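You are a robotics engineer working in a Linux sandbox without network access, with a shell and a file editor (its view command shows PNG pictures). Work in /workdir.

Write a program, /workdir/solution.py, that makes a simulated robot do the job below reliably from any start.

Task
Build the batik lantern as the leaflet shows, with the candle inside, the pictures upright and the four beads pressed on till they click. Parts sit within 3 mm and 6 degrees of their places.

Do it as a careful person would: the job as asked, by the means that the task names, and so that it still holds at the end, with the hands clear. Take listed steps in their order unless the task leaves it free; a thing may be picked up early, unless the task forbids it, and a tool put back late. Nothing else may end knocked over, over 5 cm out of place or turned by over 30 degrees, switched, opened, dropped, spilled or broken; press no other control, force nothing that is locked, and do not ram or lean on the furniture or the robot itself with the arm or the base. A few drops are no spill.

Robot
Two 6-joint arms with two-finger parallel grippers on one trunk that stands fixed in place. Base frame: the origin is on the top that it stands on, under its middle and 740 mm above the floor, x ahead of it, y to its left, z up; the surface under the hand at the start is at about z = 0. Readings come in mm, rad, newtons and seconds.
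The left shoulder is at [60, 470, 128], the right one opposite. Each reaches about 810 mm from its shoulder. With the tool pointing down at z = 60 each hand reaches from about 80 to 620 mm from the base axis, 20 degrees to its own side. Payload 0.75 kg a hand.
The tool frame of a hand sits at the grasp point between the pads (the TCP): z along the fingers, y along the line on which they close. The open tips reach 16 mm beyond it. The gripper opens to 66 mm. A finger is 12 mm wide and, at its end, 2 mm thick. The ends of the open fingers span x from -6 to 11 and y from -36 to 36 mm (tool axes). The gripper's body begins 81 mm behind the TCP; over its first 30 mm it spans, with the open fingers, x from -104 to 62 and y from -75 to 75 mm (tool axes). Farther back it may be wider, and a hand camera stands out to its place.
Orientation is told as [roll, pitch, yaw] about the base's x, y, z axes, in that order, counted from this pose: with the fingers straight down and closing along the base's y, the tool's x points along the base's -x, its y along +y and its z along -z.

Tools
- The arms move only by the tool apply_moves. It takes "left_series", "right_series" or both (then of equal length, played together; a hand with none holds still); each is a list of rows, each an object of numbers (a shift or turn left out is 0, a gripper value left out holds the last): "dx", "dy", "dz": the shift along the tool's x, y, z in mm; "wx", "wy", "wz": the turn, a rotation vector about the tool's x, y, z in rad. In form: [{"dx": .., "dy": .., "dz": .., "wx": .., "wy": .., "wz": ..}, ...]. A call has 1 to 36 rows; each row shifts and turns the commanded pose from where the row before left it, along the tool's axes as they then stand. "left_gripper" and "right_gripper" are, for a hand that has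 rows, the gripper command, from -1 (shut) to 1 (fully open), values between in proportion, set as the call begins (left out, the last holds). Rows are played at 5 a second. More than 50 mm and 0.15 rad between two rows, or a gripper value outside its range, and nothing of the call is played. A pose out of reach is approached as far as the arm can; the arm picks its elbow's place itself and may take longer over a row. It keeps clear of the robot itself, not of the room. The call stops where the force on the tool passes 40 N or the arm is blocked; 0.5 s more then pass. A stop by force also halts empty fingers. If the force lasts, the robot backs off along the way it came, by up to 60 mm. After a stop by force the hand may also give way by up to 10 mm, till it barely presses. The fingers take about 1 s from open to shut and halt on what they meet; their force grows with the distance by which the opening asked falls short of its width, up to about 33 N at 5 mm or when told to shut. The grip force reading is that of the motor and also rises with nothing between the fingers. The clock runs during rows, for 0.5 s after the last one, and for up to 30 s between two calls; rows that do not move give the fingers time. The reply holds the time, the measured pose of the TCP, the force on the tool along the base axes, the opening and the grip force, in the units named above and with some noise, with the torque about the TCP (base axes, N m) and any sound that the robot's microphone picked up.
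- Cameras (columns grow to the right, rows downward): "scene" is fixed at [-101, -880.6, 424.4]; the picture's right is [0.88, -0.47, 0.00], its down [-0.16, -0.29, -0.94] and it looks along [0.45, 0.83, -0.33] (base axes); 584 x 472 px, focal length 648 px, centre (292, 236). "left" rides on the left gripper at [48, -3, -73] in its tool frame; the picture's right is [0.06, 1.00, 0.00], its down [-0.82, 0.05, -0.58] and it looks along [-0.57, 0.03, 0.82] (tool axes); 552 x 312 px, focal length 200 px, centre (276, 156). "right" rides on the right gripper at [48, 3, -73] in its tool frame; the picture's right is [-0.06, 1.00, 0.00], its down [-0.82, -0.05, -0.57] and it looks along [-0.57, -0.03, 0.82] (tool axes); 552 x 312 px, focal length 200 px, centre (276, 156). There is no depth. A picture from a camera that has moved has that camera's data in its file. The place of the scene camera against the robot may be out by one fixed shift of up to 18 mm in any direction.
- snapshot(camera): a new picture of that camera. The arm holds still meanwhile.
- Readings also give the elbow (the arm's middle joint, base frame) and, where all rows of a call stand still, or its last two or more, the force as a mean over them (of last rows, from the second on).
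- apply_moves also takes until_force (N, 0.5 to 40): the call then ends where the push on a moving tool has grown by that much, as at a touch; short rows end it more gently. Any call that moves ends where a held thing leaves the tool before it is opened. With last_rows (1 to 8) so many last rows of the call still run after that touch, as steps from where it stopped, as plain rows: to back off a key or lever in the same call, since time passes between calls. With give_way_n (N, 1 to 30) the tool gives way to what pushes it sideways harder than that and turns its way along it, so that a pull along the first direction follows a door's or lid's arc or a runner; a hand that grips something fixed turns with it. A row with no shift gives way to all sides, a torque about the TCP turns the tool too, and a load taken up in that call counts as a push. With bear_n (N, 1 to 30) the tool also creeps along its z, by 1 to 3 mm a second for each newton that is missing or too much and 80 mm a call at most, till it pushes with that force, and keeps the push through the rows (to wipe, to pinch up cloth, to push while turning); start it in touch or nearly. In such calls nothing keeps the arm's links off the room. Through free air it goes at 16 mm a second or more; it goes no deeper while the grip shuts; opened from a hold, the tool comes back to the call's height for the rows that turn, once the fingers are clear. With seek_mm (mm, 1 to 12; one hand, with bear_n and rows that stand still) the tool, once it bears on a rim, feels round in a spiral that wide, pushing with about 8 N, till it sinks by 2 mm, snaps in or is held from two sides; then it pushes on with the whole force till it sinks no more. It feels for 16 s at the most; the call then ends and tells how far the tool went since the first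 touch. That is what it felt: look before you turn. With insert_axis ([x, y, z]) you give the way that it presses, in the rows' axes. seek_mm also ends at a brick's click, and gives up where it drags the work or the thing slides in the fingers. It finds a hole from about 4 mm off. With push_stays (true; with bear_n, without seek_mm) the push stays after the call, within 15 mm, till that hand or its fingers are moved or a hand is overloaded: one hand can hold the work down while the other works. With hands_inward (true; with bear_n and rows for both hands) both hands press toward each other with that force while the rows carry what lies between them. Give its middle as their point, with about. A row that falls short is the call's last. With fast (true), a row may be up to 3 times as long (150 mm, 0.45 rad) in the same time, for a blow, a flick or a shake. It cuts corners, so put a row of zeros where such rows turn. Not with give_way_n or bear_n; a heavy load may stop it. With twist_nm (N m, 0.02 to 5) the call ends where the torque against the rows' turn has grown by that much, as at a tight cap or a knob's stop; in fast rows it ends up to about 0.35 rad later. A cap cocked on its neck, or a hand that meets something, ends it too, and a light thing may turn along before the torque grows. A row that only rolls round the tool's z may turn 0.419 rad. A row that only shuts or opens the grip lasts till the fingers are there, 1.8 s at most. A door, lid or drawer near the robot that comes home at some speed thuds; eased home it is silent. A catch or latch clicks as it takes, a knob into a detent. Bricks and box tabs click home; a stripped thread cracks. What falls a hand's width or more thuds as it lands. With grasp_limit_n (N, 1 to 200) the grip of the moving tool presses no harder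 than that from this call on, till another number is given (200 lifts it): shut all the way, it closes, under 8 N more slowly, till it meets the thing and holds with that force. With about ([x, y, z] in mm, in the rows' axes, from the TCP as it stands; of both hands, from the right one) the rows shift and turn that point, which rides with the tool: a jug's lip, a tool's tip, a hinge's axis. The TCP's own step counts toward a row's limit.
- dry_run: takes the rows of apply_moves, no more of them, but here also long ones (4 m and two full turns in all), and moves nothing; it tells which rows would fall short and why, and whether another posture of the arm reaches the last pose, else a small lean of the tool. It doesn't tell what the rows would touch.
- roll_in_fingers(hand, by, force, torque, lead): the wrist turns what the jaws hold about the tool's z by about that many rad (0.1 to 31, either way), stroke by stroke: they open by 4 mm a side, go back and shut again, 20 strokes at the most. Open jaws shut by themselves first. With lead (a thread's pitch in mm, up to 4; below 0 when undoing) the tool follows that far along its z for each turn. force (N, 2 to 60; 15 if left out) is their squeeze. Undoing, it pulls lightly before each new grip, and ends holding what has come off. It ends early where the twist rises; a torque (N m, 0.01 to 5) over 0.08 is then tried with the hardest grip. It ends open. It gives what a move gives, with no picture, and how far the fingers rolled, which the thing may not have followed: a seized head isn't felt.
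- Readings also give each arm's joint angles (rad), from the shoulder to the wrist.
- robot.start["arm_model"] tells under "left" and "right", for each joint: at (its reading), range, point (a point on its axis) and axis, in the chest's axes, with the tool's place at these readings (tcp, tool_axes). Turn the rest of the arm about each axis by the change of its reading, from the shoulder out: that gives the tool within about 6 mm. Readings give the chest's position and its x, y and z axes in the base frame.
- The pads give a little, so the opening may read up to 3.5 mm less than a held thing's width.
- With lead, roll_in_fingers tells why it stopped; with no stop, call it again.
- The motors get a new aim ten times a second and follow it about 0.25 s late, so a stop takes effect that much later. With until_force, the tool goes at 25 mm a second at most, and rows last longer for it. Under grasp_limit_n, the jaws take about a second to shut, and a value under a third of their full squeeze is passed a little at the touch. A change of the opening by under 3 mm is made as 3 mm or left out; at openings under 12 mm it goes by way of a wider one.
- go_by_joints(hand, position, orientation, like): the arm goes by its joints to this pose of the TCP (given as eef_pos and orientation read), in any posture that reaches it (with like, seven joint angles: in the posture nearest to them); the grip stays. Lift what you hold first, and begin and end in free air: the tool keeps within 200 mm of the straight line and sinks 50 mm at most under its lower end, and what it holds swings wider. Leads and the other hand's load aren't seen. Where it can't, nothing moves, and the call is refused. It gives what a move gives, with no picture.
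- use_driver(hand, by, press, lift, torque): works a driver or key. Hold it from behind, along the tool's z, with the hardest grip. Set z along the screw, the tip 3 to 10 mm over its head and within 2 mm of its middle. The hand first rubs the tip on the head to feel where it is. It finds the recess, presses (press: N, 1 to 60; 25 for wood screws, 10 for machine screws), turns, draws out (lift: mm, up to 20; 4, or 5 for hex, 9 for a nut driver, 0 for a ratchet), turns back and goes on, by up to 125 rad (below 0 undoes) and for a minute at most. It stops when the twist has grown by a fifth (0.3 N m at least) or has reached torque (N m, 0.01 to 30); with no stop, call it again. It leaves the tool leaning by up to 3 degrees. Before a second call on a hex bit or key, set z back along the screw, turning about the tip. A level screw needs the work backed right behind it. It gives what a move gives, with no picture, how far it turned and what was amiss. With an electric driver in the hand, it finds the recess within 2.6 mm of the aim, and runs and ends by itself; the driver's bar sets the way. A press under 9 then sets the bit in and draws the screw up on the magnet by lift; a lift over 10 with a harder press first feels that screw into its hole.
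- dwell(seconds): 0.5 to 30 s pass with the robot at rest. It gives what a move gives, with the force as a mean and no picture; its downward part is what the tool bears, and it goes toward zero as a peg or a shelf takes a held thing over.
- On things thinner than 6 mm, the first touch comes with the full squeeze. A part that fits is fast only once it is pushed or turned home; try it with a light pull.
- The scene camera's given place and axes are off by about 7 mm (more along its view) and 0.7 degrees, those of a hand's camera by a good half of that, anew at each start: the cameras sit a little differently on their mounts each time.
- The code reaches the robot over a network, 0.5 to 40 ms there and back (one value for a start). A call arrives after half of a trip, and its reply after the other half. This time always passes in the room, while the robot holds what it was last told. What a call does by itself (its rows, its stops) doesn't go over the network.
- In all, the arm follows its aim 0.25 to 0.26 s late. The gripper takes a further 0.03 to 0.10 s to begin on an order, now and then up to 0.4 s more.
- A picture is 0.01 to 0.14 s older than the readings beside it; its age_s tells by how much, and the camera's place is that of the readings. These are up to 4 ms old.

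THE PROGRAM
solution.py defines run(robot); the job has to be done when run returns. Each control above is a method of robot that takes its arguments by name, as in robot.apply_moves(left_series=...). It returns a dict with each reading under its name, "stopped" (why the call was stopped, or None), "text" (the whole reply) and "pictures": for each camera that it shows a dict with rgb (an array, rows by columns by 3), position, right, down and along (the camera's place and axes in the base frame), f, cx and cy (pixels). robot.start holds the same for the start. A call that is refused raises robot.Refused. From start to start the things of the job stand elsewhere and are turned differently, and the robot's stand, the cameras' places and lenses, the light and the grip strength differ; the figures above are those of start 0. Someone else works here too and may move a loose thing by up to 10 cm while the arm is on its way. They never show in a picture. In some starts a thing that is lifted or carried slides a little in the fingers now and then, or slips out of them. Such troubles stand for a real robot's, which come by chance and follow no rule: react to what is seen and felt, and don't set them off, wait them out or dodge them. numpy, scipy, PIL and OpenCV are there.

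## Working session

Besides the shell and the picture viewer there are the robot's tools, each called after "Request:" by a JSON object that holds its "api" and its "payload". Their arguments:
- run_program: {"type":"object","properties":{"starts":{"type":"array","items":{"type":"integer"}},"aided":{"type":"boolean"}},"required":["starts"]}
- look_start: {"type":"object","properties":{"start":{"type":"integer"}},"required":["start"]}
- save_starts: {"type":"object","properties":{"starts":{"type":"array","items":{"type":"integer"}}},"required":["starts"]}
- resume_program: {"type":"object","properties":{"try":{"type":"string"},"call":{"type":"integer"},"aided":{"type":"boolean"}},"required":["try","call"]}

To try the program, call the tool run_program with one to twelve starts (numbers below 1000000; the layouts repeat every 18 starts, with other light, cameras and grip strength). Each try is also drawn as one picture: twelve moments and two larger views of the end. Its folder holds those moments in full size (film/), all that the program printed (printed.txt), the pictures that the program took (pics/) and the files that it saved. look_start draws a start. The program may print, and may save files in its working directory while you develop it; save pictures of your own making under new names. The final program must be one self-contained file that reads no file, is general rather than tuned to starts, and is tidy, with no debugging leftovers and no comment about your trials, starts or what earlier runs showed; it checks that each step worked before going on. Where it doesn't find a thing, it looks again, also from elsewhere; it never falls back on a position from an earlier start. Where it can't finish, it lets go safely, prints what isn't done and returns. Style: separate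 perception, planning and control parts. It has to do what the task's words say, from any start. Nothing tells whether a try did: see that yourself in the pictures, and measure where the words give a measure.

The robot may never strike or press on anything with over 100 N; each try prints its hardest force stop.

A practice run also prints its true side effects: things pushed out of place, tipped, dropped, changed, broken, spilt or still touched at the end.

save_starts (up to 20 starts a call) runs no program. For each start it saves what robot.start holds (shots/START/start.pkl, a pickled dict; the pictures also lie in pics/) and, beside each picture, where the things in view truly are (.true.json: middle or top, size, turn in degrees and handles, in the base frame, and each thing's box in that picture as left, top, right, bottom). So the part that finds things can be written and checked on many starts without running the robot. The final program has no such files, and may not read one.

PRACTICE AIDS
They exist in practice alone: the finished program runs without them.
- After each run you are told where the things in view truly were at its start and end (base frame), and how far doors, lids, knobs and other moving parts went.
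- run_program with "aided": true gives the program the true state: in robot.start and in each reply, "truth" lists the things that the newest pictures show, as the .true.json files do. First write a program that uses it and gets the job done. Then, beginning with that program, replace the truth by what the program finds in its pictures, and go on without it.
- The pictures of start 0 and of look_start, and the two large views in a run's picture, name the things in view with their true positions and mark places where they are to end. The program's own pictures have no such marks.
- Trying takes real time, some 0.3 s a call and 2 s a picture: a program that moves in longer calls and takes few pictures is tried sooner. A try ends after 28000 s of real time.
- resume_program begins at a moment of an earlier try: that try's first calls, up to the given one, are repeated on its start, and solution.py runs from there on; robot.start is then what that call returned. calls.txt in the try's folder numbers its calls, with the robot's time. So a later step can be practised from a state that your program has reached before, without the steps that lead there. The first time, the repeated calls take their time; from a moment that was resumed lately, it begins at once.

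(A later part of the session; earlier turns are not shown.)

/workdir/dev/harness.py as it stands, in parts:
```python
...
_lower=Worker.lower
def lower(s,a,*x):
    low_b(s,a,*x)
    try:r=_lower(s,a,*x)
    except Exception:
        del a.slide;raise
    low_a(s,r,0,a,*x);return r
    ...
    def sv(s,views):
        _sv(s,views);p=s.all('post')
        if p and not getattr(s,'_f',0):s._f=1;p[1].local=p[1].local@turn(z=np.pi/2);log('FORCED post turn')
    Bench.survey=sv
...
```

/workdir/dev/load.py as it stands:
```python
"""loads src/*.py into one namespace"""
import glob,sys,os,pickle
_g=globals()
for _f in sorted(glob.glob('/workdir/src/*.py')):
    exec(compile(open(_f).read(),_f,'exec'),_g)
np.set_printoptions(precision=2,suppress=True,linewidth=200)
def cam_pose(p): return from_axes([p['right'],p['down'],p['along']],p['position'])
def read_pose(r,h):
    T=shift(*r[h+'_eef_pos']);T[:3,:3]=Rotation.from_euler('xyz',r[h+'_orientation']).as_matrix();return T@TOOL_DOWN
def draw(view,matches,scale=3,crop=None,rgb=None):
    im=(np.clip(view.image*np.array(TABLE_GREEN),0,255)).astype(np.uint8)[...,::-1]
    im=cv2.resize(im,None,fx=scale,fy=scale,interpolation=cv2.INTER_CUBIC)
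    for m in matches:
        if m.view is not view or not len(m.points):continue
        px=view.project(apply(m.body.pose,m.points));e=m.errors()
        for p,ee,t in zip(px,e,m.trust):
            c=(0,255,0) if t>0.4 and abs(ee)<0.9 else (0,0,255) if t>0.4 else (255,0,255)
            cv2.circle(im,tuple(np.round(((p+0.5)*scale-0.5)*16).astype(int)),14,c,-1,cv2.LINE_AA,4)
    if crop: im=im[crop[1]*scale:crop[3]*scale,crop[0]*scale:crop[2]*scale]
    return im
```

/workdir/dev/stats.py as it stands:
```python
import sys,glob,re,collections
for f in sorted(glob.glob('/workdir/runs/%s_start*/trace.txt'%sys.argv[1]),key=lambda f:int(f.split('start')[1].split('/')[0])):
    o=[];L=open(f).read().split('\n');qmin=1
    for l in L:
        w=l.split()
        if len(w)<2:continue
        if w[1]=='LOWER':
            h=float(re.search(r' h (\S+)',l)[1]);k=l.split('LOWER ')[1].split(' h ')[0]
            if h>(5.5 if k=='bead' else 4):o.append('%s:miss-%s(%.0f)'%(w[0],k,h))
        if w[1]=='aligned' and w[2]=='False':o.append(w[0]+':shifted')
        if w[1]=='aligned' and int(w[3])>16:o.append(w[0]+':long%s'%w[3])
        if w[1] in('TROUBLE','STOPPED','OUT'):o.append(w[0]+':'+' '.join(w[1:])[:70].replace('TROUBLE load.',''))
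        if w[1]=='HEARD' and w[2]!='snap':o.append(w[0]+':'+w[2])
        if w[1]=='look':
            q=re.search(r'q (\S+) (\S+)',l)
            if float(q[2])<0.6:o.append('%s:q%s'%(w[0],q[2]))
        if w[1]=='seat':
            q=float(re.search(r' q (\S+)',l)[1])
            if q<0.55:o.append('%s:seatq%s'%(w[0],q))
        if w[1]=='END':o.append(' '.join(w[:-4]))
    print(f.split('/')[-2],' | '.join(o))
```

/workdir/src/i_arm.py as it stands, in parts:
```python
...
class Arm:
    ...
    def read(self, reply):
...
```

```bash
cd /workdir/dev && python - <<'E'
s=open('harness.py').read()
s=s.replace("def lower(s,a,*x):","def lower(s,a,*x,**k):").replace("r=_lower(s,a,*x)","r=_lower(s,a,*x,**k)")
s=s.replace("if p and not getattr(s,'_f',0):","if 0:")
open('harness.py','w').write(s)
E
python stats.py 038
```

```text
038_start3 139:shifted | 139:long18 | 193:Trouble: the post's grooves face another way than it seem | 262:TROUBLE REGRIP [3.7, -0.1, 11.1, -0.0, -0.2, 0.1] | 265 END ['2 x flower pane not in place', '2 x fish pane not in place', '1 x roof not in place', '4 x bead not in place']
038_start5 58:STOPPED stopped in row 10 (left hand): the held thing left the tool; t | 58:Lost: the roof slipped out of the fingers | 264:Trouble: the post's grooves face another way than it seem | 304:TROUBLE REGRIP [3.3, -0.1, 11.4, 0.0, -0.1, 0.1] | 307 END ['2 x flower pane not in place', '2 x fish pane not in place', '1 x roof not in place', '4 x bead not in place']
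038_start11 150:Trouble: the post's grooves face another way than it seem | 263:TROUBLE REGRIP [4.7, 0.2, 9.2, -0.6, 0.2, 0.5] | 266 END ['2 x flower pane not in place', '2 x fish pane not in place', '1 x roof not in place', '4 x bead not in place']
038_start14 177:Trouble: the post's grooves face another way than it seem | 255:TROUBLE REGRIP [4.3, -0.0, 11.5, -0.1, 0.2, 0.1] | 258 END ['2 x flower pane not in place', '2 x fish pane not in place', '1 x roof not in place', '4 x bead not in place']
038_start16 146:miss-post(12) | 167:shifted | 167:long17 | 219:Trouble: the post's grooves face another way than it seem | 295:TROUBLE REGRIP [3.9, -0.1, 12.3, 0.0, 0.0, -0.1] | 298 END ['2 x flower pane not in place', '2 x fish pane not in place', '1 x roof not in place', '4 x bead not in place']
038_start39 172:Trouble: the post's grooves face another way than it seem | 250:TROUBLE REGRIP [3.6, -0.2, 11.6, 0.1, -0.2, -0.2] | 253 END ['2 x flower pane not in place', '2 x fish pane not in place', '1 x roof not in place', '4 x bead not in place']
```

Request:
{"api": "run_program", "payload": {"starts": [3,16,5,11], "aided": true}}

```text
start 3: the program ran to its end; ended at 1036 s after 625 calls; force stops 0; side effects: none; picture: runs/039_start3/film.png
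truly, at the start (base frame, mm): lantern base middle [87.0, -171.0, 9.0], turned -150.0 degrees; battery candle middle [134.0, 277.0, 25.0], turned -150.0 degrees; grooved post middle [401.0, 231.0, 72.0], turned -91.0 degrees; grooved post middle [400.0, 176.0, 72.0], turned -1.0 degrees; grooved post middle [399.0, 121.0, 72.0], turned -91.0 degrees; grooved post middle [398.0, 66.0, 72.0], turned 179.0 degrees; flower pane middle [459.0, -239.0, 58.0], turned -107.0 degrees; flower pane middle [480.0, -351.0, 58.0], turned -107.0 degrees; fish pane middle [429.0, -335.0, 58.0], turned -107.0 degrees; fish pane middle [510.0, -256.0, 58.0], turned -107.0 degrees; lantern roof middle [459.0, -78.0, 22.0], turned 179.0 degrees; corner bead middle [250.0, 73.0, 9.0], turned 98.0 degrees; corner bead middle [278.0, 156.0, 9.0], turned 50.0 degrees; corner bead middle [377.0, 388.0, 9.0], turned -159.0 degrees; corner bead middle [195.0, 401.0, 9.0], turned 75.0 degrees
truly, at the end (base frame, mm): lantern base middle [186.0, -46.0, 9.0], turned 135.0 degrees; grooved post middle [186.0, -105.0, 72.0], turned 45.0 degrees; grooved post middle [126.0, -46.0, 72.0], turned -45.0 degrees; grooved post middle [186.0, 13.0, 72.0], turned -135.0 degrees; grooved post middle [245.0, -46.0, 72.0], turned 135.0 degrees; flower pane middle [156.0, -75.0, 70.0], turned -45.0 degrees; lantern roof middle [186.0, -46.0, 145.0], turned 135.0 degrees; corner bead middle [186.0, 13.0, 138.0], turned -20.0 degrees; corner bead middle [245.0, -46.0, 138.0], turned 75.0 degrees; corner bead middle [126.0, -46.0, 138.0], turned 80.0 degrees; corner bead middle [186.0, -105.0, 138.0], turned 147.0 degrees; pane rack middle [472.0, -296.0, 12.0], turned -108.0 degrees; post rack middle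 [399.0, 149.0, 8.0], turned -91.0 degrees
Trouble: the post's grooves face another way than it seemed from afar.
The lantern is built.

start 16: the program ran to its end; ended at 1006 s after 621 calls; force stops 0; side effects: none; picture: runs/039_start16/film.png
truly, at the start (base frame, mm): lantern base middle [221.0, -244.0, 9.0], turned -26.0 degrees; battery candle middle [144.0, 239.0, 25.0], turned -103.0 degrees; grooved post middle [438.0, 253.0, 72.0], turned -89.0 degrees; grooved post middle [439.0, 198.0, 72.0], turned 1.0 degrees; grooved post middle [439.0, 143.0, 72.0], turned -89.0 degrees; grooved post middle [440.0, 88.0, 72.0], turned -179.0 degrees; flower pane middle [415.0, -315.0, 58.0], turned -105.0 degrees; flower pane middle [441.0, -426.0, 58.0], turned -105.0 degrees; fish pane middle [389.0, -412.0, 58.0], turned -105.0 degrees; fish pane middle [467.0, -329.0, 58.0], turned -105.0 degrees; lantern roof middle [344.0, -19.0, 22.0], turned -83.0 degrees; corner bead middle [287.0, 196.0, 9.0], turned 173.0 degrees; corner bead middle [105.0, -1.0, 9.0], turned 128.0 degrees; corner bead middle [224.0, 188.0, 9.0], turned 3.0 degrees; corner bead middle [428.0, -114.0, 9.0], turned 163.0 degrees; post rack middle [439.0, 171.0, 8.0], turned -89.0 degrees
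truly, at the end (base frame, mm): lantern base middle [186.0, -21.0, 9.0], turned -60.0 degrees; grooved post middle [202.0, 37.0, 72.0], turned -150.0 degrees; grooved post middle [129.0, -5.0, 72.0], turned -60.0 degrees; grooved post middle [171.0, -78.0, 72.0], turned 30.0 degrees; flower pane middle [150.0, -41.0, 70.0], turned -60.0 degrees; fish pane middle [165.0, 16.0, 70.0], turned -150.0 degrees; lantern roof middle [187.0, -21.0, 145.0], turned -60.0 degrees; corner bead middle [129.0, -5.0, 138.0], turned 164.0 degrees; corner bead middle [244.0, -36.0, 138.0], turned -88.0 degrees; corner bead middle [202.0, 37.0, 138.0], turned -41.0 degrees; corner bead middle [171.0, -78.0, 138.0], turned -167.0 degrees; pane rack middle [427.0, -371.0, 12.0], turned -105.0 degrees; post rack middle [439.0, 171.0, 8.0], turned -89.0 degrees
The lantern is built.

start 5: the program ran to its end; ended at 977 s after 577 calls; force stops 0; side effects: none; picture: runs/039_start5/film.png
truly, at the start (base frame, mm): lantern base middle [376.0, 100.0, 9.0], turned -135.0 degrees; battery candle middle [397.0, -64.0, 25.0], turned 174.0 degrees; grooved post middle [330.0, 432.0, 72.0], turned -105.0 degrees; grooved post middle [317.0, 379.0, 72.0], turned -15.0 degrees; grooved post middle [303.0, 326.0, 72.0], turned -105.0 degrees; grooved post middle [289.0, 272.0, 72.0], turned 165.0 degrees; flower pane middle [266.0, -86.0, 58.0], turned -117.0 degrees; flower pane middle [268.0, -200.0, 58.0], turned -117.0 degrees; fish pane middle [220.0, -175.0, 58.0], turned -117.0 degrees; fish pane middle [314.0, -111.0, 58.0], turned -117.0 degrees; lantern roof middle [128.0, 128.0, 22.0], turned 160.0 degrees; corner bead middle [245.0, 513.0, 9.0],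 turned 9.0 degrees; corner bead middle [407.0, 473.0, 9.0], turned 117.0 degrees; corner bead middle [212.0, 369.0, 9.0], turned 85.0 degrees; pane rack middle [267.0, -143.0, 12.0], turned -117.0 degrees; post rack middle [310.0, 352.0, 8.0], turned -105.0 degrees
truly, at the end (base frame, mm): lantern base middle [174.0, -25.0, 9.0], turned 45.0 degrees; grooved post middle [234.0, -25.0, 72.0], turned 135.0 degrees; grooved post middle [175.0, 34.0, 72.0], turned -135.0 degrees; grooved post middle [115.0, -25.0, 72.0], turned -45.0 degrees; flower pane middle [205.0, 5.0, 70.0], turned -45.0 degrees; fish pane middle [145.0, 5.0, 70.0], turned -135.0 degrees; lantern roof middle [174.0, -25.0, 145.0], turned -135.0 degrees; corner bead middle [115.0, -25.0, 138.0], turned -26.0 degrees; corner bead middle [175.0, -84.0, 138.0], turned 48.0 degrees; corner bead middle [175.0, 34.0, 138.0], turned -38.0 degrees; post rack middle [309.0, 352.0, 8.0], turned -105.0 degrees; pane rack middle [267.0, -144.0, 12.0], turned -117.0 degrees
The lantern is built.

start 11: the program ran to its end; ended at 1552 s after 905 calls; force stops 0; side effects: none; picture: runs/039_start11/film.png
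truly, at the start (base frame, mm): lantern base middle [169.0, -55.0, 9.0], turned 169.0 degrees; battery candle middle [31.0, 97.0, 25.0], turned 57.0 degrees; grooved post middle [164.0, 279.0, 72.0], turned -75.0 degrees; grooved post middle [178.0, 226.0, 72.0], turned 15.0 degrees; grooved post middle [192.0, 173.0, 72.0], turned -75.0 degrees; grooved post middle [206.0, 120.0, 72.0], turned -165.0 degrees; flower pane middle [201.0, -222.0, 58.0], turned -80.0 degrees; flower pane middle [272.0, -311.0, 58.0], turned -80.0 degrees; fish pane middle [219.0, -320.0, 58.0], turned -80.0 degrees; fish pane middle [254.0, -212.0, 58.0], turned -80.0 degrees; lantern roof middle [344.0, -22.0, 22.0], turned -126.0 degrees; corner bead middle [207.0, 60.0, 9.0], turned 79.0 degrees; corner bead middle [67.0, 330.0, 9.0], turned 33.0 degrees; corner bead middle [297.0, 149.0, 9.0], turned -10.0 degrees; corner bead middle [312.0, 406.0, 9.0], turned 123.0 degrees; pane rack middle [237.0, -266.0, 12.0], turned -80.0 degrees
truly, at the end (base frame, mm): lantern base middle [180.0, -37.0, 9.0], turned 123.0 degrees; grooved post middle [168.0, -95.0, 72.0], turned 34.0 degrees; grooved post middle [122.0, -25.0, 72.0], turned -57.0 degrees; grooved post middle [192.0, 21.0, 72.0], turned -146.0 degrees; flower pane middle [157.0, -2.0, 70.0], turned -146.0 degrees; fish pane middle [145.0, -60.0, 70.0], turned -57.0 degrees; lantern roof middle [180.0, -37.0, 145.0], turned -146.0 degrees; corner bead middle [122.0, -25.0, 138.0], turned 169.0 degrees; corner bead middle [168.0, -95.0, 138.0], turned -25.0 degrees; corner bead middle [238.0, -49.0, 138.0], turned 54.0 degrees; corner bead middle [192.0, 21.0, 138.0], turned 60.0 degrees; pane rack middle [235.0, -267.0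, 12.0], turned -80.0 degrees; post rack middle [184.0, 202.0, 8.0], turned -75.0 degrees
Trouble: the bead is not where it was.
The lantern is built.
```

```bash
cd /workdir/dev && rm force.txt; python stats.py 039; for s in 3 5; do grep -A7 REGRIP ../runs/039_start$s/trace.txt | cut -c1-260 | head -18; done; grep -v "look\b" ../runs/039_start11/trace.txt | cut -c1-230 | sed -n 1,200p | grep -v "seat \|taken"
```

```text
039_start3 136:Trouble: the post's grooves face another way than it seem | 232:TROUBLE REGRIP [3.7, -0.1, 11.2, -0.0, -0.3, 0.1] | 278:TROUBLE REGRIP [3.8, -0.0, 10.9, -0.0, 0.1, 0.2] | 421:shifted | 455:seatq0.5 | 499:seatq0.51 | 594:seatq0.5 | 625 END []
039_start5 238:TROUBLE REGRIP [3.0, -0.2, 11.3, -0.0, -0.4, 0.1] | 287:TROUBLE REGRIP [3.4, -0.1, 11.9, -0.1, -0.5, -0.0] | 345:miss-fish pane(5) | 423:seatq0.48 | 503:seatq0.54 | 544:seatq0.53 | 577 END []
039_start11 75:Lost: the bead is not where it was | 365:TROUBLE REGRIP [4.3, -0.0, 10.2, -0.0, 1.0, 0.1] | 386:shifted | 407:miss-flower pane(102) | 414:shifted | 416:TROUBLE REGRIP [1.8, -0.1, 8.4, 0.2, -19.0, 0.1] | 436:q0.46 | 436:shifted | 438:TROUBLE REGRIP [-0.7, -0.1, 16.2, -0.2, -12.1, 0.3] | 460:shifted | 462:TROUBLE REGRIP [-11.6, -0.0, 7.6, 0.0, -10.9, 0.1] | 522:TROUBLE REGRIP [5.5, 0.7, 2.9, -0.3, -0.2, -0.1] | 526:miss-flower pane(9) | 543:shifted | 545:TROUBLE REGRIP [1.9, 0.1, 8.4, -0.1, -13.4, 0.2] | 549:miss-flower pane(5) | 568:shifted | 835:seatq0.46 | 870:seatq0.46 | 905 END []
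039_start16 258:TROUBLE REGRIP [4.7, -0.1, 13.3, 0.3, -0.5, -0.1] | 260:q0.59 | 311:TROUBLE REGRIP [3.4, -0.1, 13.7, 0.0, -0.5, -0.2] | 430:q0.51 | 457:seatq0.48 | 583:seatq0.54 | 621 END []
232 TROUBLE REGRIP [3.7, -0.1, 11.2, -0.0, -0.3, 0.1]
234     look pane rack q 0.66 0.66 n 259 moved [-0.5, -0.8, 0.7, 0.2, 0.0, 0.2] err[2, -1, 0] tilt0
237    LOWER flower pane h -1.3 free 2.6 [(-1.1, 0.2, 3.5, 2.2), (-1.1, -0.2, -1.3, 7.6)]
244     seat [5.7, -0.0, 14.1, 0.1, 0.2, 0.1] q 0.81 n 167 err[4, 0, 1] tilt1
244     look base q 0.93 0.93 n 423 moved [-0.5, 0.9, 0.2, -0.1, 0.2, 0.2] err[4, 0, 0] tilt0
251     seat [5.8, 0.0, 13.9, 0.1, 0.0, 0.1] q 0.77 n 167 err[4, 0, 0] tilt0
251     look base q 0.93 0.93 n 490 moved [0.3, -0.5, 0.3, -0.0, -0.1, -0.2] err[4, 0, 0] tilt0
251    aligned True 3 [0.5, -0.3, -1.0, -0.0, -0.2, 0.3]
--
278 TROUBLE REGRIP [3.8, -0.0, 10.9, -0.0, 0.1, 0.2]
280     look pane rack q 0.81 0.81 n 253 moved [-0.2, -0.5, -0.5, -0.1, 0.1, -0.2] err[0, -1, 0] tilt0
283    LOWER flower pane h -0.8 free 2.5 [(-2.3, 1.6, 3.9, 2.1), (-2.1, 1.1, -0.8, 7.7)]
290     seat [6.2, -0.0, 11.9, 0.2, 0.0, 0.1] q 0.83 n 171 err[4, 0, 0] tilt1
290     look base q 0.83 0.83 n 390 moved [-0.4, -0.7, 0.0, -0.1, 0.2, 0.1] err[4, 0, 0] tilt0
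299     seat [6.2, 0.0, 11.8, 0.1, 0.1, 0.1] q 0.82 n 168 err[4, 0, 0] tilt0
299     look base q 0.85 0.85 n 444 moved [0.1, -0.1, -0.1, 0.0, 0.0, 0.1] err[4, -1, 0] tilt0
299    aligned True 2 [-0.2, 0.5, 0.3, 0.2, 0.2, 0.0]
238 TROUBLE REGRIP [3.0, -0.2, 11.3, -0.0, -0.4, 0.1]
240     look pane rack q 0.72 0.72 n 229 moved [0.0, -0.0, 0.5, 0.0, -0.0, -0.1] err[5, 3, 0] tilt0
243    LOWER flower pane h -0.1 free 2.6 [(0.5, 1.2, 4.6, 2.2), (1.1, 1.1, -0.1, 9.5)]
250     seat [2.9, -0.1, 12.3, 0.1, -0.1, -0.1] q 0.76 n 161 err[4, 1, 1] tilt1
250     look base q 0.91 0.91 n 419 moved [-1.0, 1.4, 1.1, 0.2, 0.2, -0.0] err[4, 2, 0] tilt0
254     seat [2.9, -0.1, 12.1, -0.0, -0.0, -0.1] q 0.77 n 157 err[4, 2, 0] tilt1
254     look base q 0.92 0.92 n 482 moved [0.0, -0.1, -0.2, 0.1, -0.0, 0.1] err[4, 2, 0] tilt0
256     seat [2.9, -0.0, 12.0, 0.0, -0.0, -0.1] q 0.79 n 161 err[4, 2, 1] tilt0
--
287 TROUBLE REGRIP [3.4, -0.1, 11.9, -0.1, -0.5, -0.0]
289     look pane rack q 0.76 0.76 n 248 moved [0.1, -0.3, 0.2, 0.0, -0.1, -0.1] err[5, 3, 0] tilt0
293    LOWER flower pane h -0.3 free 2.5 [(0.8, -0.0, 6.1, 2.3), (1.3, 0.1, 0.0, 2.6), (3.1, -0.2, -0.3, 17.1)]
300     seat [1.9, -0.1, 12.5, 0.0, -0.1, -0.1] q 0.78 n 168 err[4, 1, 1] tilt1
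300     look base q 0.83 0.83 n 338 moved [0.2, -0.3, -0.2, 0.3, 0.4, 0.1] err[4, 0, 0] tilt0
304     seat [1.8, -0.1, 12.6, 0.0, -0.1, -0.1] q 0.81 n 163 err[4, 2, 1] tilt0
304     look base q 0.82 0.82 n 419 moved [-0.0, 0.1, -0.1, -0.1, 0.0, 0.1] err[4, 1, 0] tilt0
304    aligned True 2 [-0.6, -0.5, -0.1, -0.1, -0.0, -0.2]
48 SURVEY missing [] ['leaflet'] [('base', [171.0, -57.0], 'err[2, -2, 0] tilt0'), ('roof', [346.0, -24.0], 'err[2, -2, 0] tilt0'), ('post rack', [186.0, 196.0], ''), ('pane rack', [239.0, -269.0], 'err[2, -3, 0] tilt0'), ('candle
48 STATION [175.0, -35.0, 0.0, 0.0, 0.0, 30.0]
48 TAKE roof right cost 0.3 tilt 0 [346.0, -24.0] -> [350.0, 0.0]
66    LOWER roof h 0.8 free 2.5 [(0.6, 2.9, 4.4, 1.5), (0.3, 2.9, 0.8, 9.3)]
70 TAKE bead left cost 0.6 tilt 26 [66.0, 326.0] -> [200.0, 350.0]
75 TROUBLE load.Lost: the bead is not where it was
154 SURVEY missing [] ['leaflet'] [('base', [173.0, -56.0], 'err[4, -1, 0] tilt0'), ('roof', [352.0, 2.0], 'err[3, -1, 0] tilt0'), ('post rack', [187.0, 197.0], ''), ('pane rack', [241.0, -267.0], 'err[4, -1, 0] tilt0'), ('candle'
154 STATION [175.0, -35.0, 0.0, 0.0, 0.0, 30.0]
154 TAKE bead left cost 0.8 tilt 26 [210.0, 58.0] -> [300.0, 100.0]
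176    LOWER bead h 0.5 free 2.5 [(2.0, 0.2, 6.1, 2.1), (2.7, 0.8, 1.2, 2.4), (2.5, 0.7, 0.5, 14.3)]
180 TAKE base right cost 0.3 tilt 0 [173.0, -56.0] -> [175.0, -35.0]
196    LOWER base h 0.8 free 2.5 [(-1.4, -1.0, 2.7, 1.0), (-0.9, -0.6, 0.8, 11.4)]
200 TAKE candle left cost 2.8 tilt 34 [33.0, 94.0] -> [175.0, -36.0]
221    aligned True 2 [-0.3, 0.3, 0.9, -0.0, -0.2, 0.1]
225    LOWER candle h 0.1 free 2.5 [(0.5, -0.1, 11.7, 3.6), (-0.7, 0.5, 3.1, 2.5), (-0.4, 1.4, 2.2, 1.7), (0.6, 1.1, 0.1, 7.2)]
229 TAKE post left cost 0.5 tilt 8 [179.0, 224.0] -> [162.0, -93.0]
247    aligned True 2 [-0.4, 0.0, -1.0, -0.2, -0.0, -0.2]
257    LOWER post h 0.1 free 2.5 [(-0.4, -0.3, 11.4, 0.4), (-0.4, -0.4, 11.6, 0.5), (-0.8, -1.3, 11.9, 1.1), (-1.1, -2.1, 11.8, 2.9), (-0.2, -0.8, 0.8, -0.0), (-0.6, -1.1, 0.4, 1.2), (-0.6, -1.3, -0.1, 1.7), (-0.8, -1.6, -0.0, 3.4
261 TAKE post left cost 0.5 tilt 8 [166.0, 277.0] -> [236.0, -55.0]
285    aligned True 8 [-0.2, -0.5, 0.5, 0.1, 0.1, -0.2]
291    LOWER post h 0.2 free 2.5 [(-0.2, 0.3, 10.8, 1.2), (0.1, -0.5, 6.3, 2.7), (0.4, -0.2, 4.4, 2.4), (0.2, -0.4, 2.9, 2.4), (-0.1, -0.9, 1.2, 2.7), (-0.5, -0.6, 0.2, 11.6)]
295 TAKE post left cost 0.3 tilt 0 [209.0, 118.0] -> [194.0, 18.0]
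314    aligned True 5 [0.5, 0.4, -0.2, 0.1, -0.0, 0.0]
318    LOWER post h 0.0 free 2.5 [(0.2, -0.3, 8.6, 2.4), (0.2, -0.6, 4.0, 2.5), (0.4, 0.1, 1.2, -0.1), (0.4, 1.8, 0.0, 10.4)]
322 TAKE post left cost 0.3 tilt 0 [194.0, 172.0] -> [121.0, -25.0]
343    aligned True 6 [-0.1, -0.4, 0.2, 0.1, -0.0, -0.1]
349    LOWER post h 0.1 free 2.5 [(-0.3, -0.1, 10.1, 4.3), (0.1, -0.4, 5.6, 2.4), (-0.1, -0.3, 1.9, 2.0), (0.5, -0.3, 0.7, 1.1), (0.8, -0.4, 0.0, 2.3), (1.3, -0.8, 0.1, 16.0)]
353 TAKE flower pane right cost 0.5 tilt 5 [205.0, -223.0] -> [201.0, -76.0]
365 TROUBLE REGRIP [4.3, -0.0, 10.2, -0.0, 1.0, 0.1]
370    LOWER flower pane h 1.2 free 2.5 [(0.0, -1.8, 4.6, 2.7), (3.4, -3.3, 1.2, 10.4)]
386    aligned False 2 [2.7, -0.2, -0.2, -0.0, -0.4, -0.0]
406    aligned True 16 [-0.2, 0.2, -1.3, -0.3, 0.3, 0.2]
407    LOWER flower pane h 101.5 free 2.9 [(1.5, 2.8, 101.5, 9.8)]
414    aligned False 3 [25.4, 0.1, 2.8, 0.1, -18.4, -0.1]
416 TROUBLE REGRIP [1.8, -0.1, 8.4, 0.2, -19.0, 0.1]
421    LOWER flower pane h 1.7 free 2.6 [(3.2, -1.3, 3.9, 2.5), (5.7, -2.9, 1.7, 15.4)]
436    aligned False 3 [10.3, 0.3, -7.2, -0.2, -6.7, 0.4]
438 TROUBLE REGRIP [-0.7, -0.1, 16.2, -0.2, -12.1, 0.3]
444    LOWER flower pane h -1.6 free 2.5 [(0.7, -0.2, 4.5, 3.0), (1.3, -0.6, -0.4, 2.3), (2.9, -2.1, -1.6, 11.9)]
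460    aligned False 4 [19.4, -0.8, 8.5, -0.5, -10.2, 0.3]
462 TROUBLE REGRIP [-11.6, -0.0, 7.6, 0.0, -10.9, 0.1]
468    LOWER flower pane h 0.4 free 2.5 [(0.1, -0.7, 6.7, 2.4), (0.5, -1.6, 1.2, 5.9), (0.4, -4.7, 0.4, 21.1)]
491    aligned True 7 [-0.5, -0.2, 0.5, -0.0, -0.2, -0.1]
503    LOWER flower pane h 0.8 free 2.5 [(0.6, 0.6, 104.0, 2.6), (0.7, 0.5, 102.2, 2.7), (0.6, 0.5, 98.6, 2.2), (-0.7, 1.4, 86.9, 2.5), (-0.4, -0.8, 81.7, 2.5), (-0.4, -1.6, 68.9, 3.1), (-0.2, -0.2, 53.3, 2.5), (0.4, -0.3, 39.7, 2
507 TAKE flower pane right cost 0.5 tilt 5 [277.0, -312.0] -> [160.0, -4.0]
522 TROUBLE REGRIP [5.5, 0.7, 2.9, -0.3, -0.2, -0.1]
526    LOWER flower pane h 8.8 free 3.0 [(0.6, -2.9, 8.8, 21.4)]
543    aligned False 3 [17.0, -0.7, 1.8, -0.2, -14.0, 0.3]
545 TROUBLE REGRIP [1.9, 0.1, 8.4, -0.1, -13.4, 0.2]
549    LOWER flower pane h 4.9 free 2.6 [(-1.7, 0.9, 4.9, 7.1)]
568    aligned False 3 [3.2, 0.2, -1.3, -0.0, -1.2, -0.0]
584    aligned True 11 [-0.3, 0.2, -0.9, 0.0, 0.1, -0.4]
600    LOWER flower pane h 1.3 free 3.6 [(1.1, 1.9, 103.5, 3.1), (1.6, 2.2, 102.3, 3.1), (0.8, 1.6, 98.9, 3.1), (0.1, 1.8, 96.1, 2.8), (-0.4, 1.4, 82.3, 2.8), (1.0, 1.0, 68.8, 2.8), (-0.8, 0.6, 62.5, 2.4), (-0.3, 0.3, 52.7, 1.5), 
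604 TAKE fish pane right cost 0.5 tilt 5 [224.0, -321.0] -> [220.0, -16.0]
634    aligned True 11 [0.2, -0.1, -1.0, 0.1, -0.5, -0.2]
649    LOWER fish pane h 0.5 free 3.4 [(1.0, -1.0, 103.0, 3.1), (1.1, -1.7, 102.0, 3.5), (1.2, -1.4, 98.9, 3.0), (1.0, -1.5, 96.5, 3.3), (0.3, -0.7, 83.9, 2.7), (0.2, -1.7, 78.6, 2.7), (0.8, -2.0, 65.5, 1.9), (0.8, -0.6, 52.9, 2.1
653 TAKE fish pane right cost 0.5 tilt 5 [259.0, -213.0] -> [150.0, -62.0]
676    aligned True 5 [0.3, 0.6, 1.5, -0.3, -0.0, -0.0]
690    LOWER fish pane h 0.4 free 2.7 [(-0.4, -0.3, 103.7, 2.2), (0.7, -0.0, 99.9, 2.4), (0.5, -0.2, 97.0, 2.6), (0.8, -0.7, 93.5, 2.9), (0.7, -0.4, 78.8, 2.5), (0.6, -0.1, 65.4, 2.4), (-0.1, 0.0, 51.3, 2.5), (0.6, -0.2, 38.3, 2.6
694 TAKE roof right cost 0.3 tilt 0 [352.0, 2.0] -> [185.0, -38.0]
716    aligned True 1 [-0.4, 0.4, -0.8, 0.2, 0.0, -0.1]
722    LOWER roof h -0.2 free 2.5 [(1.4, 1.0, 16.0, 1.6), (0.9, -0.4, 11.4, 1.2), (0.1, 0.6, 4.1, 1.9), (0.3, 0.7, 0.9, 2.0), (0.2, 0.8, -0.1, 3.2), (0.7, 1.3, -0.2, 12.9)]
726 TAKE bead left cost 1.8 tilt 24 [-33.0, 326.0] -> [173.0, -96.0]
752    aligned True 8 [0.1, -0.6, -0.6, 0.0, 0.0, -0.1]
757    LOWER bead h 1.2 free 2.7 [(-0.8, -0.4, 6.8, 2.6), (0.2, -0.5, 1.6, 3.6), (0.2, -0.6, 1.3, 3.7), (0.8, -0.4, 1.4, 5.0), (2.1, -0.8, 1.2, 9.9)]
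772 HEARD snap
774   PRESS True [(-2.65, -0.39), (0, 0), (1.47, -1.7), (1.39, -0.61), (1.19, 1.6), (0.93, 1.34), (0.75, 2.3), (0.69, -1.39), (0.68, 12.47), (0.83, 15.58), (0.41, 3.04), (0.65, -3.32)]
774 TAKE bead left cost 1.3 tilt 12 [299.0, 148.0] -> [243.0, -50.0]
794    aligned True 2 [0.4, 0.2, -0.7, 0.0, 0.1, -0.3]
800    LOWER bead h 0.2 free 2.8 [(0.6, 0.1, 10.2, 2.5), (0.7, -0.6, 10.8, 0.9), (0.2, -0.3, 7.2, 2.5), (1.5, 0.1, 7.0, 1.6), (0.4, -0.7, 4.5, 2.2), (0.7, 0.3, 0.2, 10.7)]
816 HEARD snap
818   PRESS True [(0, 0), (2.02, -1.66), (1.65, -1.38), (1.56, 1.33), (1.03, 2.49), (1.42, -2.5), (0.78, 0.47), (0.78, -0.45), (0.8, 0.11), (1.05, 11.75), (0.86, 3.98), (0.53, -3.23)]
818 TAKE bead left cost 1.0 tilt 0 [312.0, 405.0] -> [195.0, 20.0]
839    aligned True 2 [-0.1, -0.5, -1.9, -0.0, 0.2, 0.0]
841    LOWER bead h 0.5 free 2.6 [(0.0, -0.1, 5.3, 2.5), (1.2, -0.2, 0.5, 7.7)]
852 HEARD snap
854   PRESS True [(-2.92, 0.27), (2.21, 0.49), (-0.53, 0.2), (1.78, -0.11), (14.3, -0.17), (13.61, 0.41), (6.99, 0.31), (-3.2, 0.13)]
854 TAKE bead left cost 1.0 tilt 0 [303.0, 100.0] -> [126.0, -28.0]
877    aligned True 5 [0.5, -0.4, -0.7, 0.0, 0.1, 0.0]
883    LOWER bead h -0.7 free 2.5 [(-0.1, -0.1, 6.5, 2.7), (-0.0, 0.0, 0.7, 3.1), (0.2, 0.2, 0.6, 5.0), (0.2, 0.1, 0.6, 4.3), (0.8, -1.0, 0.5, 5.2), (0.8, -1.6, -0.7, 14.9)]
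900 HEARD snap
902   PRESS True [(1.66, 1.71), (1.28, -0.31), (1.35, 1.69), (1.12, 1.91), (1.12, 14.74), (1.17, 12.02), (0.94, 14.21), (0.42, 19.27), (0.35, 20.41), (0.42, 21.34), (0.76, 1.77), (0.22, -3.2)]
905 END [] cpu 169 wall 1752
```

```bash
cd /workdir/dev && awk '$1>=353 && $1<=690' ../runs/039_start11/trace.txt | cut -c1-200; cat t40.py
```

```text
353     look post q 0.85 0.94 n 636 moved [0.3, -0.4, -0.1, 0.2, 0.1, 0.2] err[5, -2, 0] tilt0
353 TAKE flower pane right cost 0.5 tilt 5 [205.0, -223.0] -> [201.0, -76.0]
357     look flower pane q 0.95 0.92 n 404 moved [-0.1, -0.8, 0.6, -0.0, -0.0, 0.0] err[4, -1, 0] tilt0
360     look flower pane q 0.88 0.93 n 418 moved [-0.4, -0.1, -0.4, -0.1, 0.1, -0.1] err[5, -1, 0] tilt0
364   taken [3.7, 0.0, 12.2, 0.0, -0.2, 0.0] 2.9
365     seat [4.3, -0.0, 10.2, -0.0, 1.0, 0.1] q 0.80 n 162 err[5, -3, 1] tilt0
365 TROUBLE REGRIP [4.3, -0.0, 10.2, -0.0, 1.0, 0.1]
367     look pane rack q 0.77 0.77 n 245 moved [-0.3, 0.2, 0.3, 0.0, -0.0, -0.3] err[4, -1, 0] tilt0
370    LOWER flower pane h 1.2 free 2.5 [(0.0, -1.8, 4.6, 2.7), (3.4, -3.3, 1.2, 10.4)]
382     seat [3.6, 0.1, 9.0, -0.0, 0.3, 0.1] q 0.69 n 162 err[2, -3, 3] tilt1
382     look base q 0.89 0.89 n 371 moved [-1.2, 0.7, 0.7, 0.0, 0.1, -0.1] err[4, -2, 0] tilt0
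386     seat [0.6, -0.1, 11.7, 0.1, -0.1, 0.1] q 0.78 n 157 err[5, -1, 0] tilt0
386     look base q 0.90 0.90 n 447 moved [0.4, 0.1, 0.3, -0.0, 0.1, 0.1] err[4, -1, 0] tilt0
386    aligned False 2 [2.7, -0.2, -0.2, -0.0, -0.4, -0.0]
388     seat [0.5, -0.1, 11.8, 0.2, 0.1, 0.1] q 0.79 n 157 err[4, -1, 0] tilt0
388     look base q 0.93 0.93 n 382 moved [-0.0, 0.1, -0.4, 0.0, -0.1, 0.0] err[4, -1, 0] tilt0
392     seat [1.0, -0.1, 11.2, 0.1, 0.3, 0.1] q 0.79 n 154 err[4, -2, 1] tilt0
392     look base q 0.91 0.91 n 454 moved [-0.0, -0.1, -0.2, 0.0, -0.0, -0.1] err[4, -2, 0] tilt0
394     seat [0.6, -0.1, 11.7, 0.1, -0.0, 0.1] q 0.79 n 157 err[5, -1, 1] tilt0
394     look base q 0.91 0.91 n 465 moved [0.0, 0.0, 0.1, -0.1, 0.1, 0.2] err[5, -1, 0] tilt0
396     seat [0.8, -0.1, 11.3, 0.1, 0.4, 0.1] q 0.77 n 154 err[4, -2, 1] tilt0
396     look base q 0.91 0.91 n 457 moved [0.1, -0.1, -0.1, 0.0, -0.1, -0.1] err[4, -1, 0] tilt0
399     seat [1.0, -0.1, 11.5, 0.1, -0.3, 0.1] q 0.77 n 157 err[5, -1, 0] tilt0
399     look base q 0.91 0.91 n 444 moved [-0.2, -0.0, 0.2, 0.0, 0.0, -0.0] err[4, -1, 0] tilt0
403     seat [1.2, -0.1, 11.2, 0.1, 0.0, 0.1] q 0.77 n 154 err[4, -2, 1] tilt1
403     look base q 0.93 0.93 n 471 moved [0.1, 0.3, -0.2, -0.0, 0.0, 0.0] err[4, -1, 0] tilt0
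406     seat [0.9, -0.1, 11.2, 0.1, 0.4, 0.1] q 0.78 n 156 err[4, -2, 1] tilt0
406     look base q 0.91 0.91 n 453 moved [0.3, -0.1, 0.0, 0.1, -0.0, -0.1] err[5, -1, 0] tilt0
406    aligned True 16 [-0.2, 0.2, -1.3, -0.3, 0.3, 0.2]
407    LOWER flower pane h 101.5 free 2.9 [(1.5, 2.8, 101.5, 9.8)]
409     seat [2.7, -0.0, 6.2, 0.2, 0.9, 0.2] q 0.63 n 166 err[-1, -5, 4] tilt7
409     look base q 0.90 0.90 n 346 moved [0.4, -0.7, -0.4, -0.0, -0.1, 0.4] err[5, -2, 0] tilt0
414     seat [2.3, -0.1, 7.8, 0.2, -17.1, 0.1] q 0.75 n 148 err[2, -3, 2] tilt22
414     look base q 0.91 0.91 n 464 moved [0.3, 0.1, 0.9, 0.0, 0.4, 0.1] err[5, -1, -1] tilt1
414    aligned False 3 [25.4, 0.1, 2.8, 0.1, -18.4, -0.1]
416     seat [1.8, -0.1, 8.4, 0.2, -19.0, 0.1] q 0.78 n 148 err[3, -3, 0] tilt22
416     look base q 0.92 0.92 n 400 moved [-0.1, -0.1, -0.4, -0.1, -0.4, 0.1] err[4, -2, 0] tilt0
416 TROUBLE REGRIP [1.8, -0.1, 8.4, 0.2, -19.0, 0.1]
418     look pane rack q 0.83 0.83 n 246 moved [0.3, 0.5, 0.6, -0.0, -0.1, -0.0] err[5, -1, 0] tilt0
421    LOWER flower pane h 1.7 free 2.6 [(3.2, -1.3, 3.9, 2.5), (5.7, -2.9, 1.7, 15.4)]
430     seat [4.1, 0.2, 8.1, -0.1, -0.3, 0.1] q 0.65 n 163 err[-2, -5, 5] tilt1
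430     look base q 0.90 0.90 n 356 moved [-0.7, -0.3, 0.9, 0.0, 0.1, 0.0] err[4, -2, 0] tilt0
436     seat [1.6, -0.1, 13.4, -0.1, -7.0, 0.4] q 0.69 n 144 err[-5, -7, -6] tilt20
436     look base q 0.46 0.46 n 469 moved [2.3, 0.8, 0.8, 0.2, 0.0, -0.7] err[6, -2, -4] tilt4
436    aligned False 3 [10.3, 0.3, -7.2, -0.2, -6.7, 0.4]
438     seat [-0.7, -0.1, 16.2, -0.2, -12.1, 0.3] q 0.68 n 129 err[-1, -5, -8] tilt20
438     look base q 0.90 0.90 n 389 moved [0.6, -2.7, -1.2, -0.3, -0.0, 2.8] err[5, -2, 0] tilt0
438 TROUBLE REGRIP [-0.7, -0.1, 16.2, -0.2, -12.1, 0.3]
440     look pane rack q 0.81 0.81 n 216 moved [0.5, 0.2, 0.5, -0.0, -0.0, 0.1] err[5, -1, 0] tilt0
444    LOWER flower pane h -1.6 free 2.5 [(0.7, -0.2, 4.5, 3.0), (1.3, -0.6, -0.4, 2.3), (2.9, -2.1, -1.6, 11.9)]
452     seat [-7.3, -0.1, 17.3, -0.1, -0.0, 0.4] q 0.67 n 147 err[0, -4, -5] tilt1
452     look base q 0.90 0.90 n 368 moved [-0.2, -0.2, 0.5, 0.0, 0.1, 0.2] err[5, -2, 0] tilt0
460     seat [-12.3, -0.0, 8.1, 0.0, -10.5, 0.1] q 0.77 n 144 err[4, -2, 1] tilt10
460     look base q 0.92 0.92 n 505 moved [0.4, 0.4, -0.1, 0.1, -0.0, 0.0] err[5, -2, 0] tilt0
460    aligned False 4 [19.4, -0.8, 8.5, -0.5, -10.2, 0.3]
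462     seat [-11.6, -0.0, 7.6, 0.0, -10.9, 0.1] q 0.71 n 145 err[4, -2, 1] tilt9
462     look base q 0.92 0.92 n 469 moved [0.0, -0.6, 0.1, -0.1, -0.1, -0.0] err[5, -2, 0] tilt0
462 TROUBLE REGRIP [-11.6, -0.0, 7.6, 0.0, -10.9, 0.1]
464     look pane rack q 0.85 0.85 n 224 moved [0.0, -0.5, 0.7, -0.0, -0.0, 0.0] err[5, -1, 0] tilt0
468    LOWER flower pane h 0.4 free 2.5 [(0.1, -0.7, 6.7, 2.4), (0.5, -1.6, 1.2, 5.9), (0.4, -4.7, 0.4, 21.1)]
480     seat [3.6, -0.1, 12.6, 0.1, 0.2, 0.1] q 0.75 n 157 err[4, -2, 1] tilt1
480     look base q 0.90 0.90 n 353 moved [-0.8, 0.1, 0.3, -0.0, 0.1, 0.1] err[5, -2, 0] tilt0
486     seat [3.7, -0.0, 12.4, 0.0, 0.4, 0.1] q 0.78 n 156 err[4, -1, 1] tilt1
486     look base q 0.91 0.91 n 444 moved [0.1, 0.3, -0.1, -0.0, 0.1, 0.1] err[5, -1, 0] tilt0
489     seat [3.7, -0.0, 12.4, 0.0, 0.4, 0.1] q 0.79 n 156 err[4, -2, 0] tilt1
489     look base q 0.90 0.90 n 432 moved [0.2, -0.1, -0.3, 0.0, -0.0, -0.1] err[5, -2, 0] tilt0
491     seat [3.7, -0.0, 12.4, 0.0, 0.4, 0.1] q 0.80 n 156 err[4, -2, 1] tilt1
491     look base q 0.91 0.91 n 431 moved [0.0, 0.2, 0.4, 0.0, -0.0, 0.1] err[5, -2, 0] tilt0
491    aligned True 7 [-0.5, -0.2, 0.5, -0.0, -0.2, -0.1]
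503    LOWER flower pane h 0.8 free 2.5 [(0.6, 0.6, 104.0, 2.6), (0.7, 0.5, 102.2, 2.7), (0.6, 0.5, 98.6, 2.2), (-0.7, 1.4, 86.9, 2.5), (-0.4, -0.8, 81.7, 2.5), (-0.4, -1.6, 68.9, 3.1), (-0.2, -0.2, 5
507     look flower pane q 0.56 0.87 n 749 moved [0.6, 0.2, 0.4, -0.1, 0.1, -0.1] err[4, -2, 0] tilt0
507 TAKE flower pane right cost 0.5 tilt 5 [277.0, -312.0] -> [160.0, -4.0]
510     look flower pane q 0.94 0.93 n 467 moved [1.0, 0.5, 0.2, -0.1, 0.1, 0.0] err[5, 0, 0] tilt0
512     look flower pane q 0.95 0.95 n 498 moved [-0.1, 0.3, -0.2, 0.0, -0.0, 0.1] err[4, 0, 0] tilt0
521   taken [4.3, 0.0, 13.3, 0.0, 0.0, 0.0] 2.9
522     seat [5.5, 0.7, 2.9, -0.3, -0.2, -0.1] q 0.77 n 171 err[3, -3, 9] tilt1
522 TROUBLE REGRIP [5.5, 0.7, 2.9, -0.3, -0.2, -0.1]
524     look pane rack q 0.70 0.70 n 238 moved [0.3, 0.3, 0.3, 0.0, -0.0, 0.0] err[4, -1, 0] tilt0
526    LOWER flower pane h 8.8 free 3.0 [(0.6, -2.9, 8.8, 21.4)]
537     seat [2.7, 0.1, 8.8, -0.1, 2.7, 0.2] q 0.79 n 165 err[1, -4, 4] tilt1
537     look base q 0.86 0.86 n 438 moved [-0.2, -1.3, 0.0, -0.1, 0.2, 0.0] err[5, -1, 0] tilt0
543     seat [2.9, 0.1, 7.2, -0.1, -10.6, 0.3] q 0.74 n 142 err[-1, -4, 3] tilt19
543     look base q 0.86 0.86 n 538 moved [0.2, 0.6, 1.6, 0.1, 0.5, -0.1] err[7, 0, -1] tilt1
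543    aligned False 3 [17.0, -0.7, 1.8, -0.2, -14.0, 0.3]
545     seat [1.9, 0.1, 8.4, -0.1, -13.4, 0.2] q 0.72 n 142 err[1, -3, 0] tilt20
545     look base q 0.87 0.87 n 463 moved [0.1, -0.1, -1.0, -0.1, -0.6, -0.2] err[6, -2, 0] tilt0
545 TROUBLE REGRIP [1.9, 0.1, 8.4, -0.1, -13.4, 0.2]
547     look pane rack q 0.78 0.78 n 189 moved [0.3, 0.4, 0.1, 0.0, 0.0, -0.0] err[5, -1, 0] tilt0
549    LOWER flower pane h 4.9 free 2.6 [(-1.7, 0.9, 4.9, 7.1)]
559     seat [-0.2, 0.0, 10.7, 0.1, 2.2, 0.2] q 0.73 n 161 err[2, -3, 3] tilt1
559     look base q 0.86 0.86 n 454 moved [-0.9, -0.2, 0.7, -0.2, 0.2, -0.1] err[5, -1, 0] tilt0
568     seat [-1.4, -0.0, 12.3, 0.1, 0.9, 0.1] q 0.79 n 155 err[4, -1, 2] tilt2
568     look base q 0.86 0.86 n 540 moved [0.2, 0.5, -0.3, 0.2, -0.1, 0.2] err[5, -2, 0] tilt0
568    aligned False 3 [3.2, 0.2, -1.3, -0.0, -1.2, -0.0]
570     seat [-2.0, -0.1, 13.2, 0.2, 0.4, 0.1] q 0.79 n 154 err[5, -2, 1] tilt2
570     look base q 0.85 0.85 n 466 moved [0.1, 0.0, 0.6, 0.1, 0.1, -0.3] err[6, -2, 0] tilt0
578     seat [-1.5, -0.0, 12.7, 0.1, 0.6, 0.1] q 0.80 n 152 err[4, -2, 1] tilt0
578     look base q 0.86 0.86 n 535 moved [-0.3, -0.3, -0.5, -0.0, -0.2, 0.1] err[5, -2, 0] tilt0
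580     seat [-1.7, -0.1, 12.8, 0.1, 0.8, 0.1] q 0.79 n 152 err[4, -2, 1] tilt1
580     look base q 0.86 0.86 n 536 moved [0.1, 0.2, -0.0, -0.0, 0.1, 0.0] err[5, -2, 0] tilt0
582     seat [-1.6, -0.0, 12.6, 0.1, 1.0, 0.1] q 0.79 n 152 err[4, -3, 1] tilt0
582     look base q 0.85 0.85 n 546 moved [-0.4, -0.3, -0.1, -0.0, 0.1, 0.0] err[5, -2, 0] tilt0
584     seat [-1.6, -0.1, 12.7, 0.0, 0.7, 0.1] q 0.79 n 152 err[5, -2, 1] tilt0
584     look base q 0.85 0.85 n 541 moved [0.0, -0.1, -0.1, -0.1, -0.0, 0.1] err[5, -2, 0] tilt0
584    aligned True 11 [-0.3, 0.2, -0.9, 0.0, 0.1, -0.4]
600    LOWER flower pane h 1.3 free 3.6 [(1.1, 1.9, 103.5, 3.1), (1.6, 2.2, 102.3, 3.1), (0.8, 1.6, 98.9, 3.1), (0.1, 1.8, 96.1, 2.8), (-0.4, 1.4, 82.3, 2.8), (1.0, 1.0, 68.8, 2.8), (-0.8, 0.6, 62.5, 
604     look flower pane q 0.61 0.86 n 852 moved [1.2, 0.2, 0.5, -0.1, 0.0, -0.8] err[4, -2, 0] tilt0
604 TAKE fish pane right cost 0.5 tilt 5 [224.0, -321.0] -> [220.0, -16.0]
607     look fish pane q 0.69 0.85 n 239 moved [0.3, -0.2, -1.0, -0.3, -0.0, 0.3] err[4, -1, 0] tilt0
609     look fish pane q 0.94 0.97 n 265 moved [-0.3, 0.4, 0.9, 0.2, -0.0, -0.0] err[4, -1, 0] tilt0
618   taken [3.8, 0.0, 11.4, 0.0, -0.1, 0.0] 2.9
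620     seat [3.6, -0.1, 10.8, 0.1, -0.5, 0.1] q 0.84 n 159 err[5, -1, 1] tilt1
620     look base q 0.80 0.80 n 416 moved [-0.7, 0.1, 0.9, 0.1, 0.3, -0.0] err[6, -2, 0] tilt0
626     seat [3.6, -0.1, 10.5, 0.1, 0.2, 0.1] q 0.80 n 156 err[5, -1, 1] tilt0
626     look base q 0.79 0.79 n 491 moved [-0.3, 0.5, -0.5, 0.1, 0.1, -0.1] err[6, -2, 0] tilt0
634     seat [3.8, -0.1, 10.5, 0.1, -0.1, 0.1] q 0.79 n 158 err[5, -1, 2] tilt1
634     look base q 0.81 0.81 n 491 moved [0.5, 0.1, 0.4, -0.0, -0.1, 0.1] err[6, -2, 0] tilt0
634    aligned True 11 [0.2, -0.1, -1.0, 0.1, -0.5, -0.2]
649    LOWER fish pane h 0.5 free 3.4 [(1.0, -1.0, 103.0, 3.1), (1.1, -1.7, 102.0, 3.5), (1.2, -1.4, 98.9, 3.0), (1.0, -1.5, 96.5, 3.3), (0.3, -0.7, 83.9, 2.7), (0.2, -1.7, 78.6, 2.7), (0.8, -2.0, 65.
653     look fish pane q 0.64 0.80 n 744 moved [0.2, 0.2, -0.3, 0.1, -0.0, 0.1] err[6, -2, 0] tilt0
653 TAKE fish pane right cost 0.5 tilt 5 [259.0, -213.0] -> [150.0, -62.0]
656     look fish pane q 0.94 0.97 n 224 moved [-1.4, 1.0, 0.3, -0.0, 0.1, -0.7] err[4, -1, 0] tilt0
659     look fish pane q 0.95 0.97 n 244 moved [0.0, 0.1, 0.4, -0.0, -0.0, -0.0] err[4, -1, 0] tilt0
666   taken [4.3, 0.0, 12.6, 0.0, 0.1, 0.0] 2.9
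668     seat [4.5, -0.1, 12.4, 0.2, 0.7, 0.1] q 0.79 n 159 err[6, -2, 2] tilt1
668     look base q 0.69 0.69 n 466 moved [0.2, 0.1, 1.7, 0.3, -0.4, 0.3] err[4, -3, 0] tilt0
676     seat [4.5, -0.1, 12.3, 0.1, 0.8, 0.1] q 0.78 n 155 err[5, -2, 0] tilt1
676     look base q 0.67 0.67 n 546 moved [-0.3, -0.4, -0.9, -0.1, 0.3, -0.0] err[5, -3, 0] tilt0
676    aligned True 5 [0.3, 0.6, 1.5, -0.3, -0.0, -0.0]
690    LOWER fish pane h 0.4 free 2.7 [(-0.4, -0.3, 103.7, 2.2), (0.7, -0.0, 99.9, 2.4), (0.5, -0.2, 97.0, 2.6), (0.8, -0.7, 93.5, 2.9), (0.7, -0.4, 78.8, 2.5), (0.6, -0.1, 65.4, 2.4), (-0.1, 0.0, 51.
from off import *
r=Run(sys.argv[1]);a0,a1=map(int,sys.argv[2:4])
for n in range(a0,a1):
    name,k,q=r.L[n]
    if name!='apply_moves':print(n,name);continue
    s='left' if 'left_series' in k else 'right';rows=k[s+'_series']
    print(n,len(rows),k.get(s+'_gripper'),np.round(sum(np.array([x.get(c,0) for c in ROW_KEYS]) for x in rows)*(1,1,1,57,57,57),1),q[s+'_eef_pos'],q[s+'_joint angles'],q.get(s+'_mean force'),q[s+'_opening'])
```

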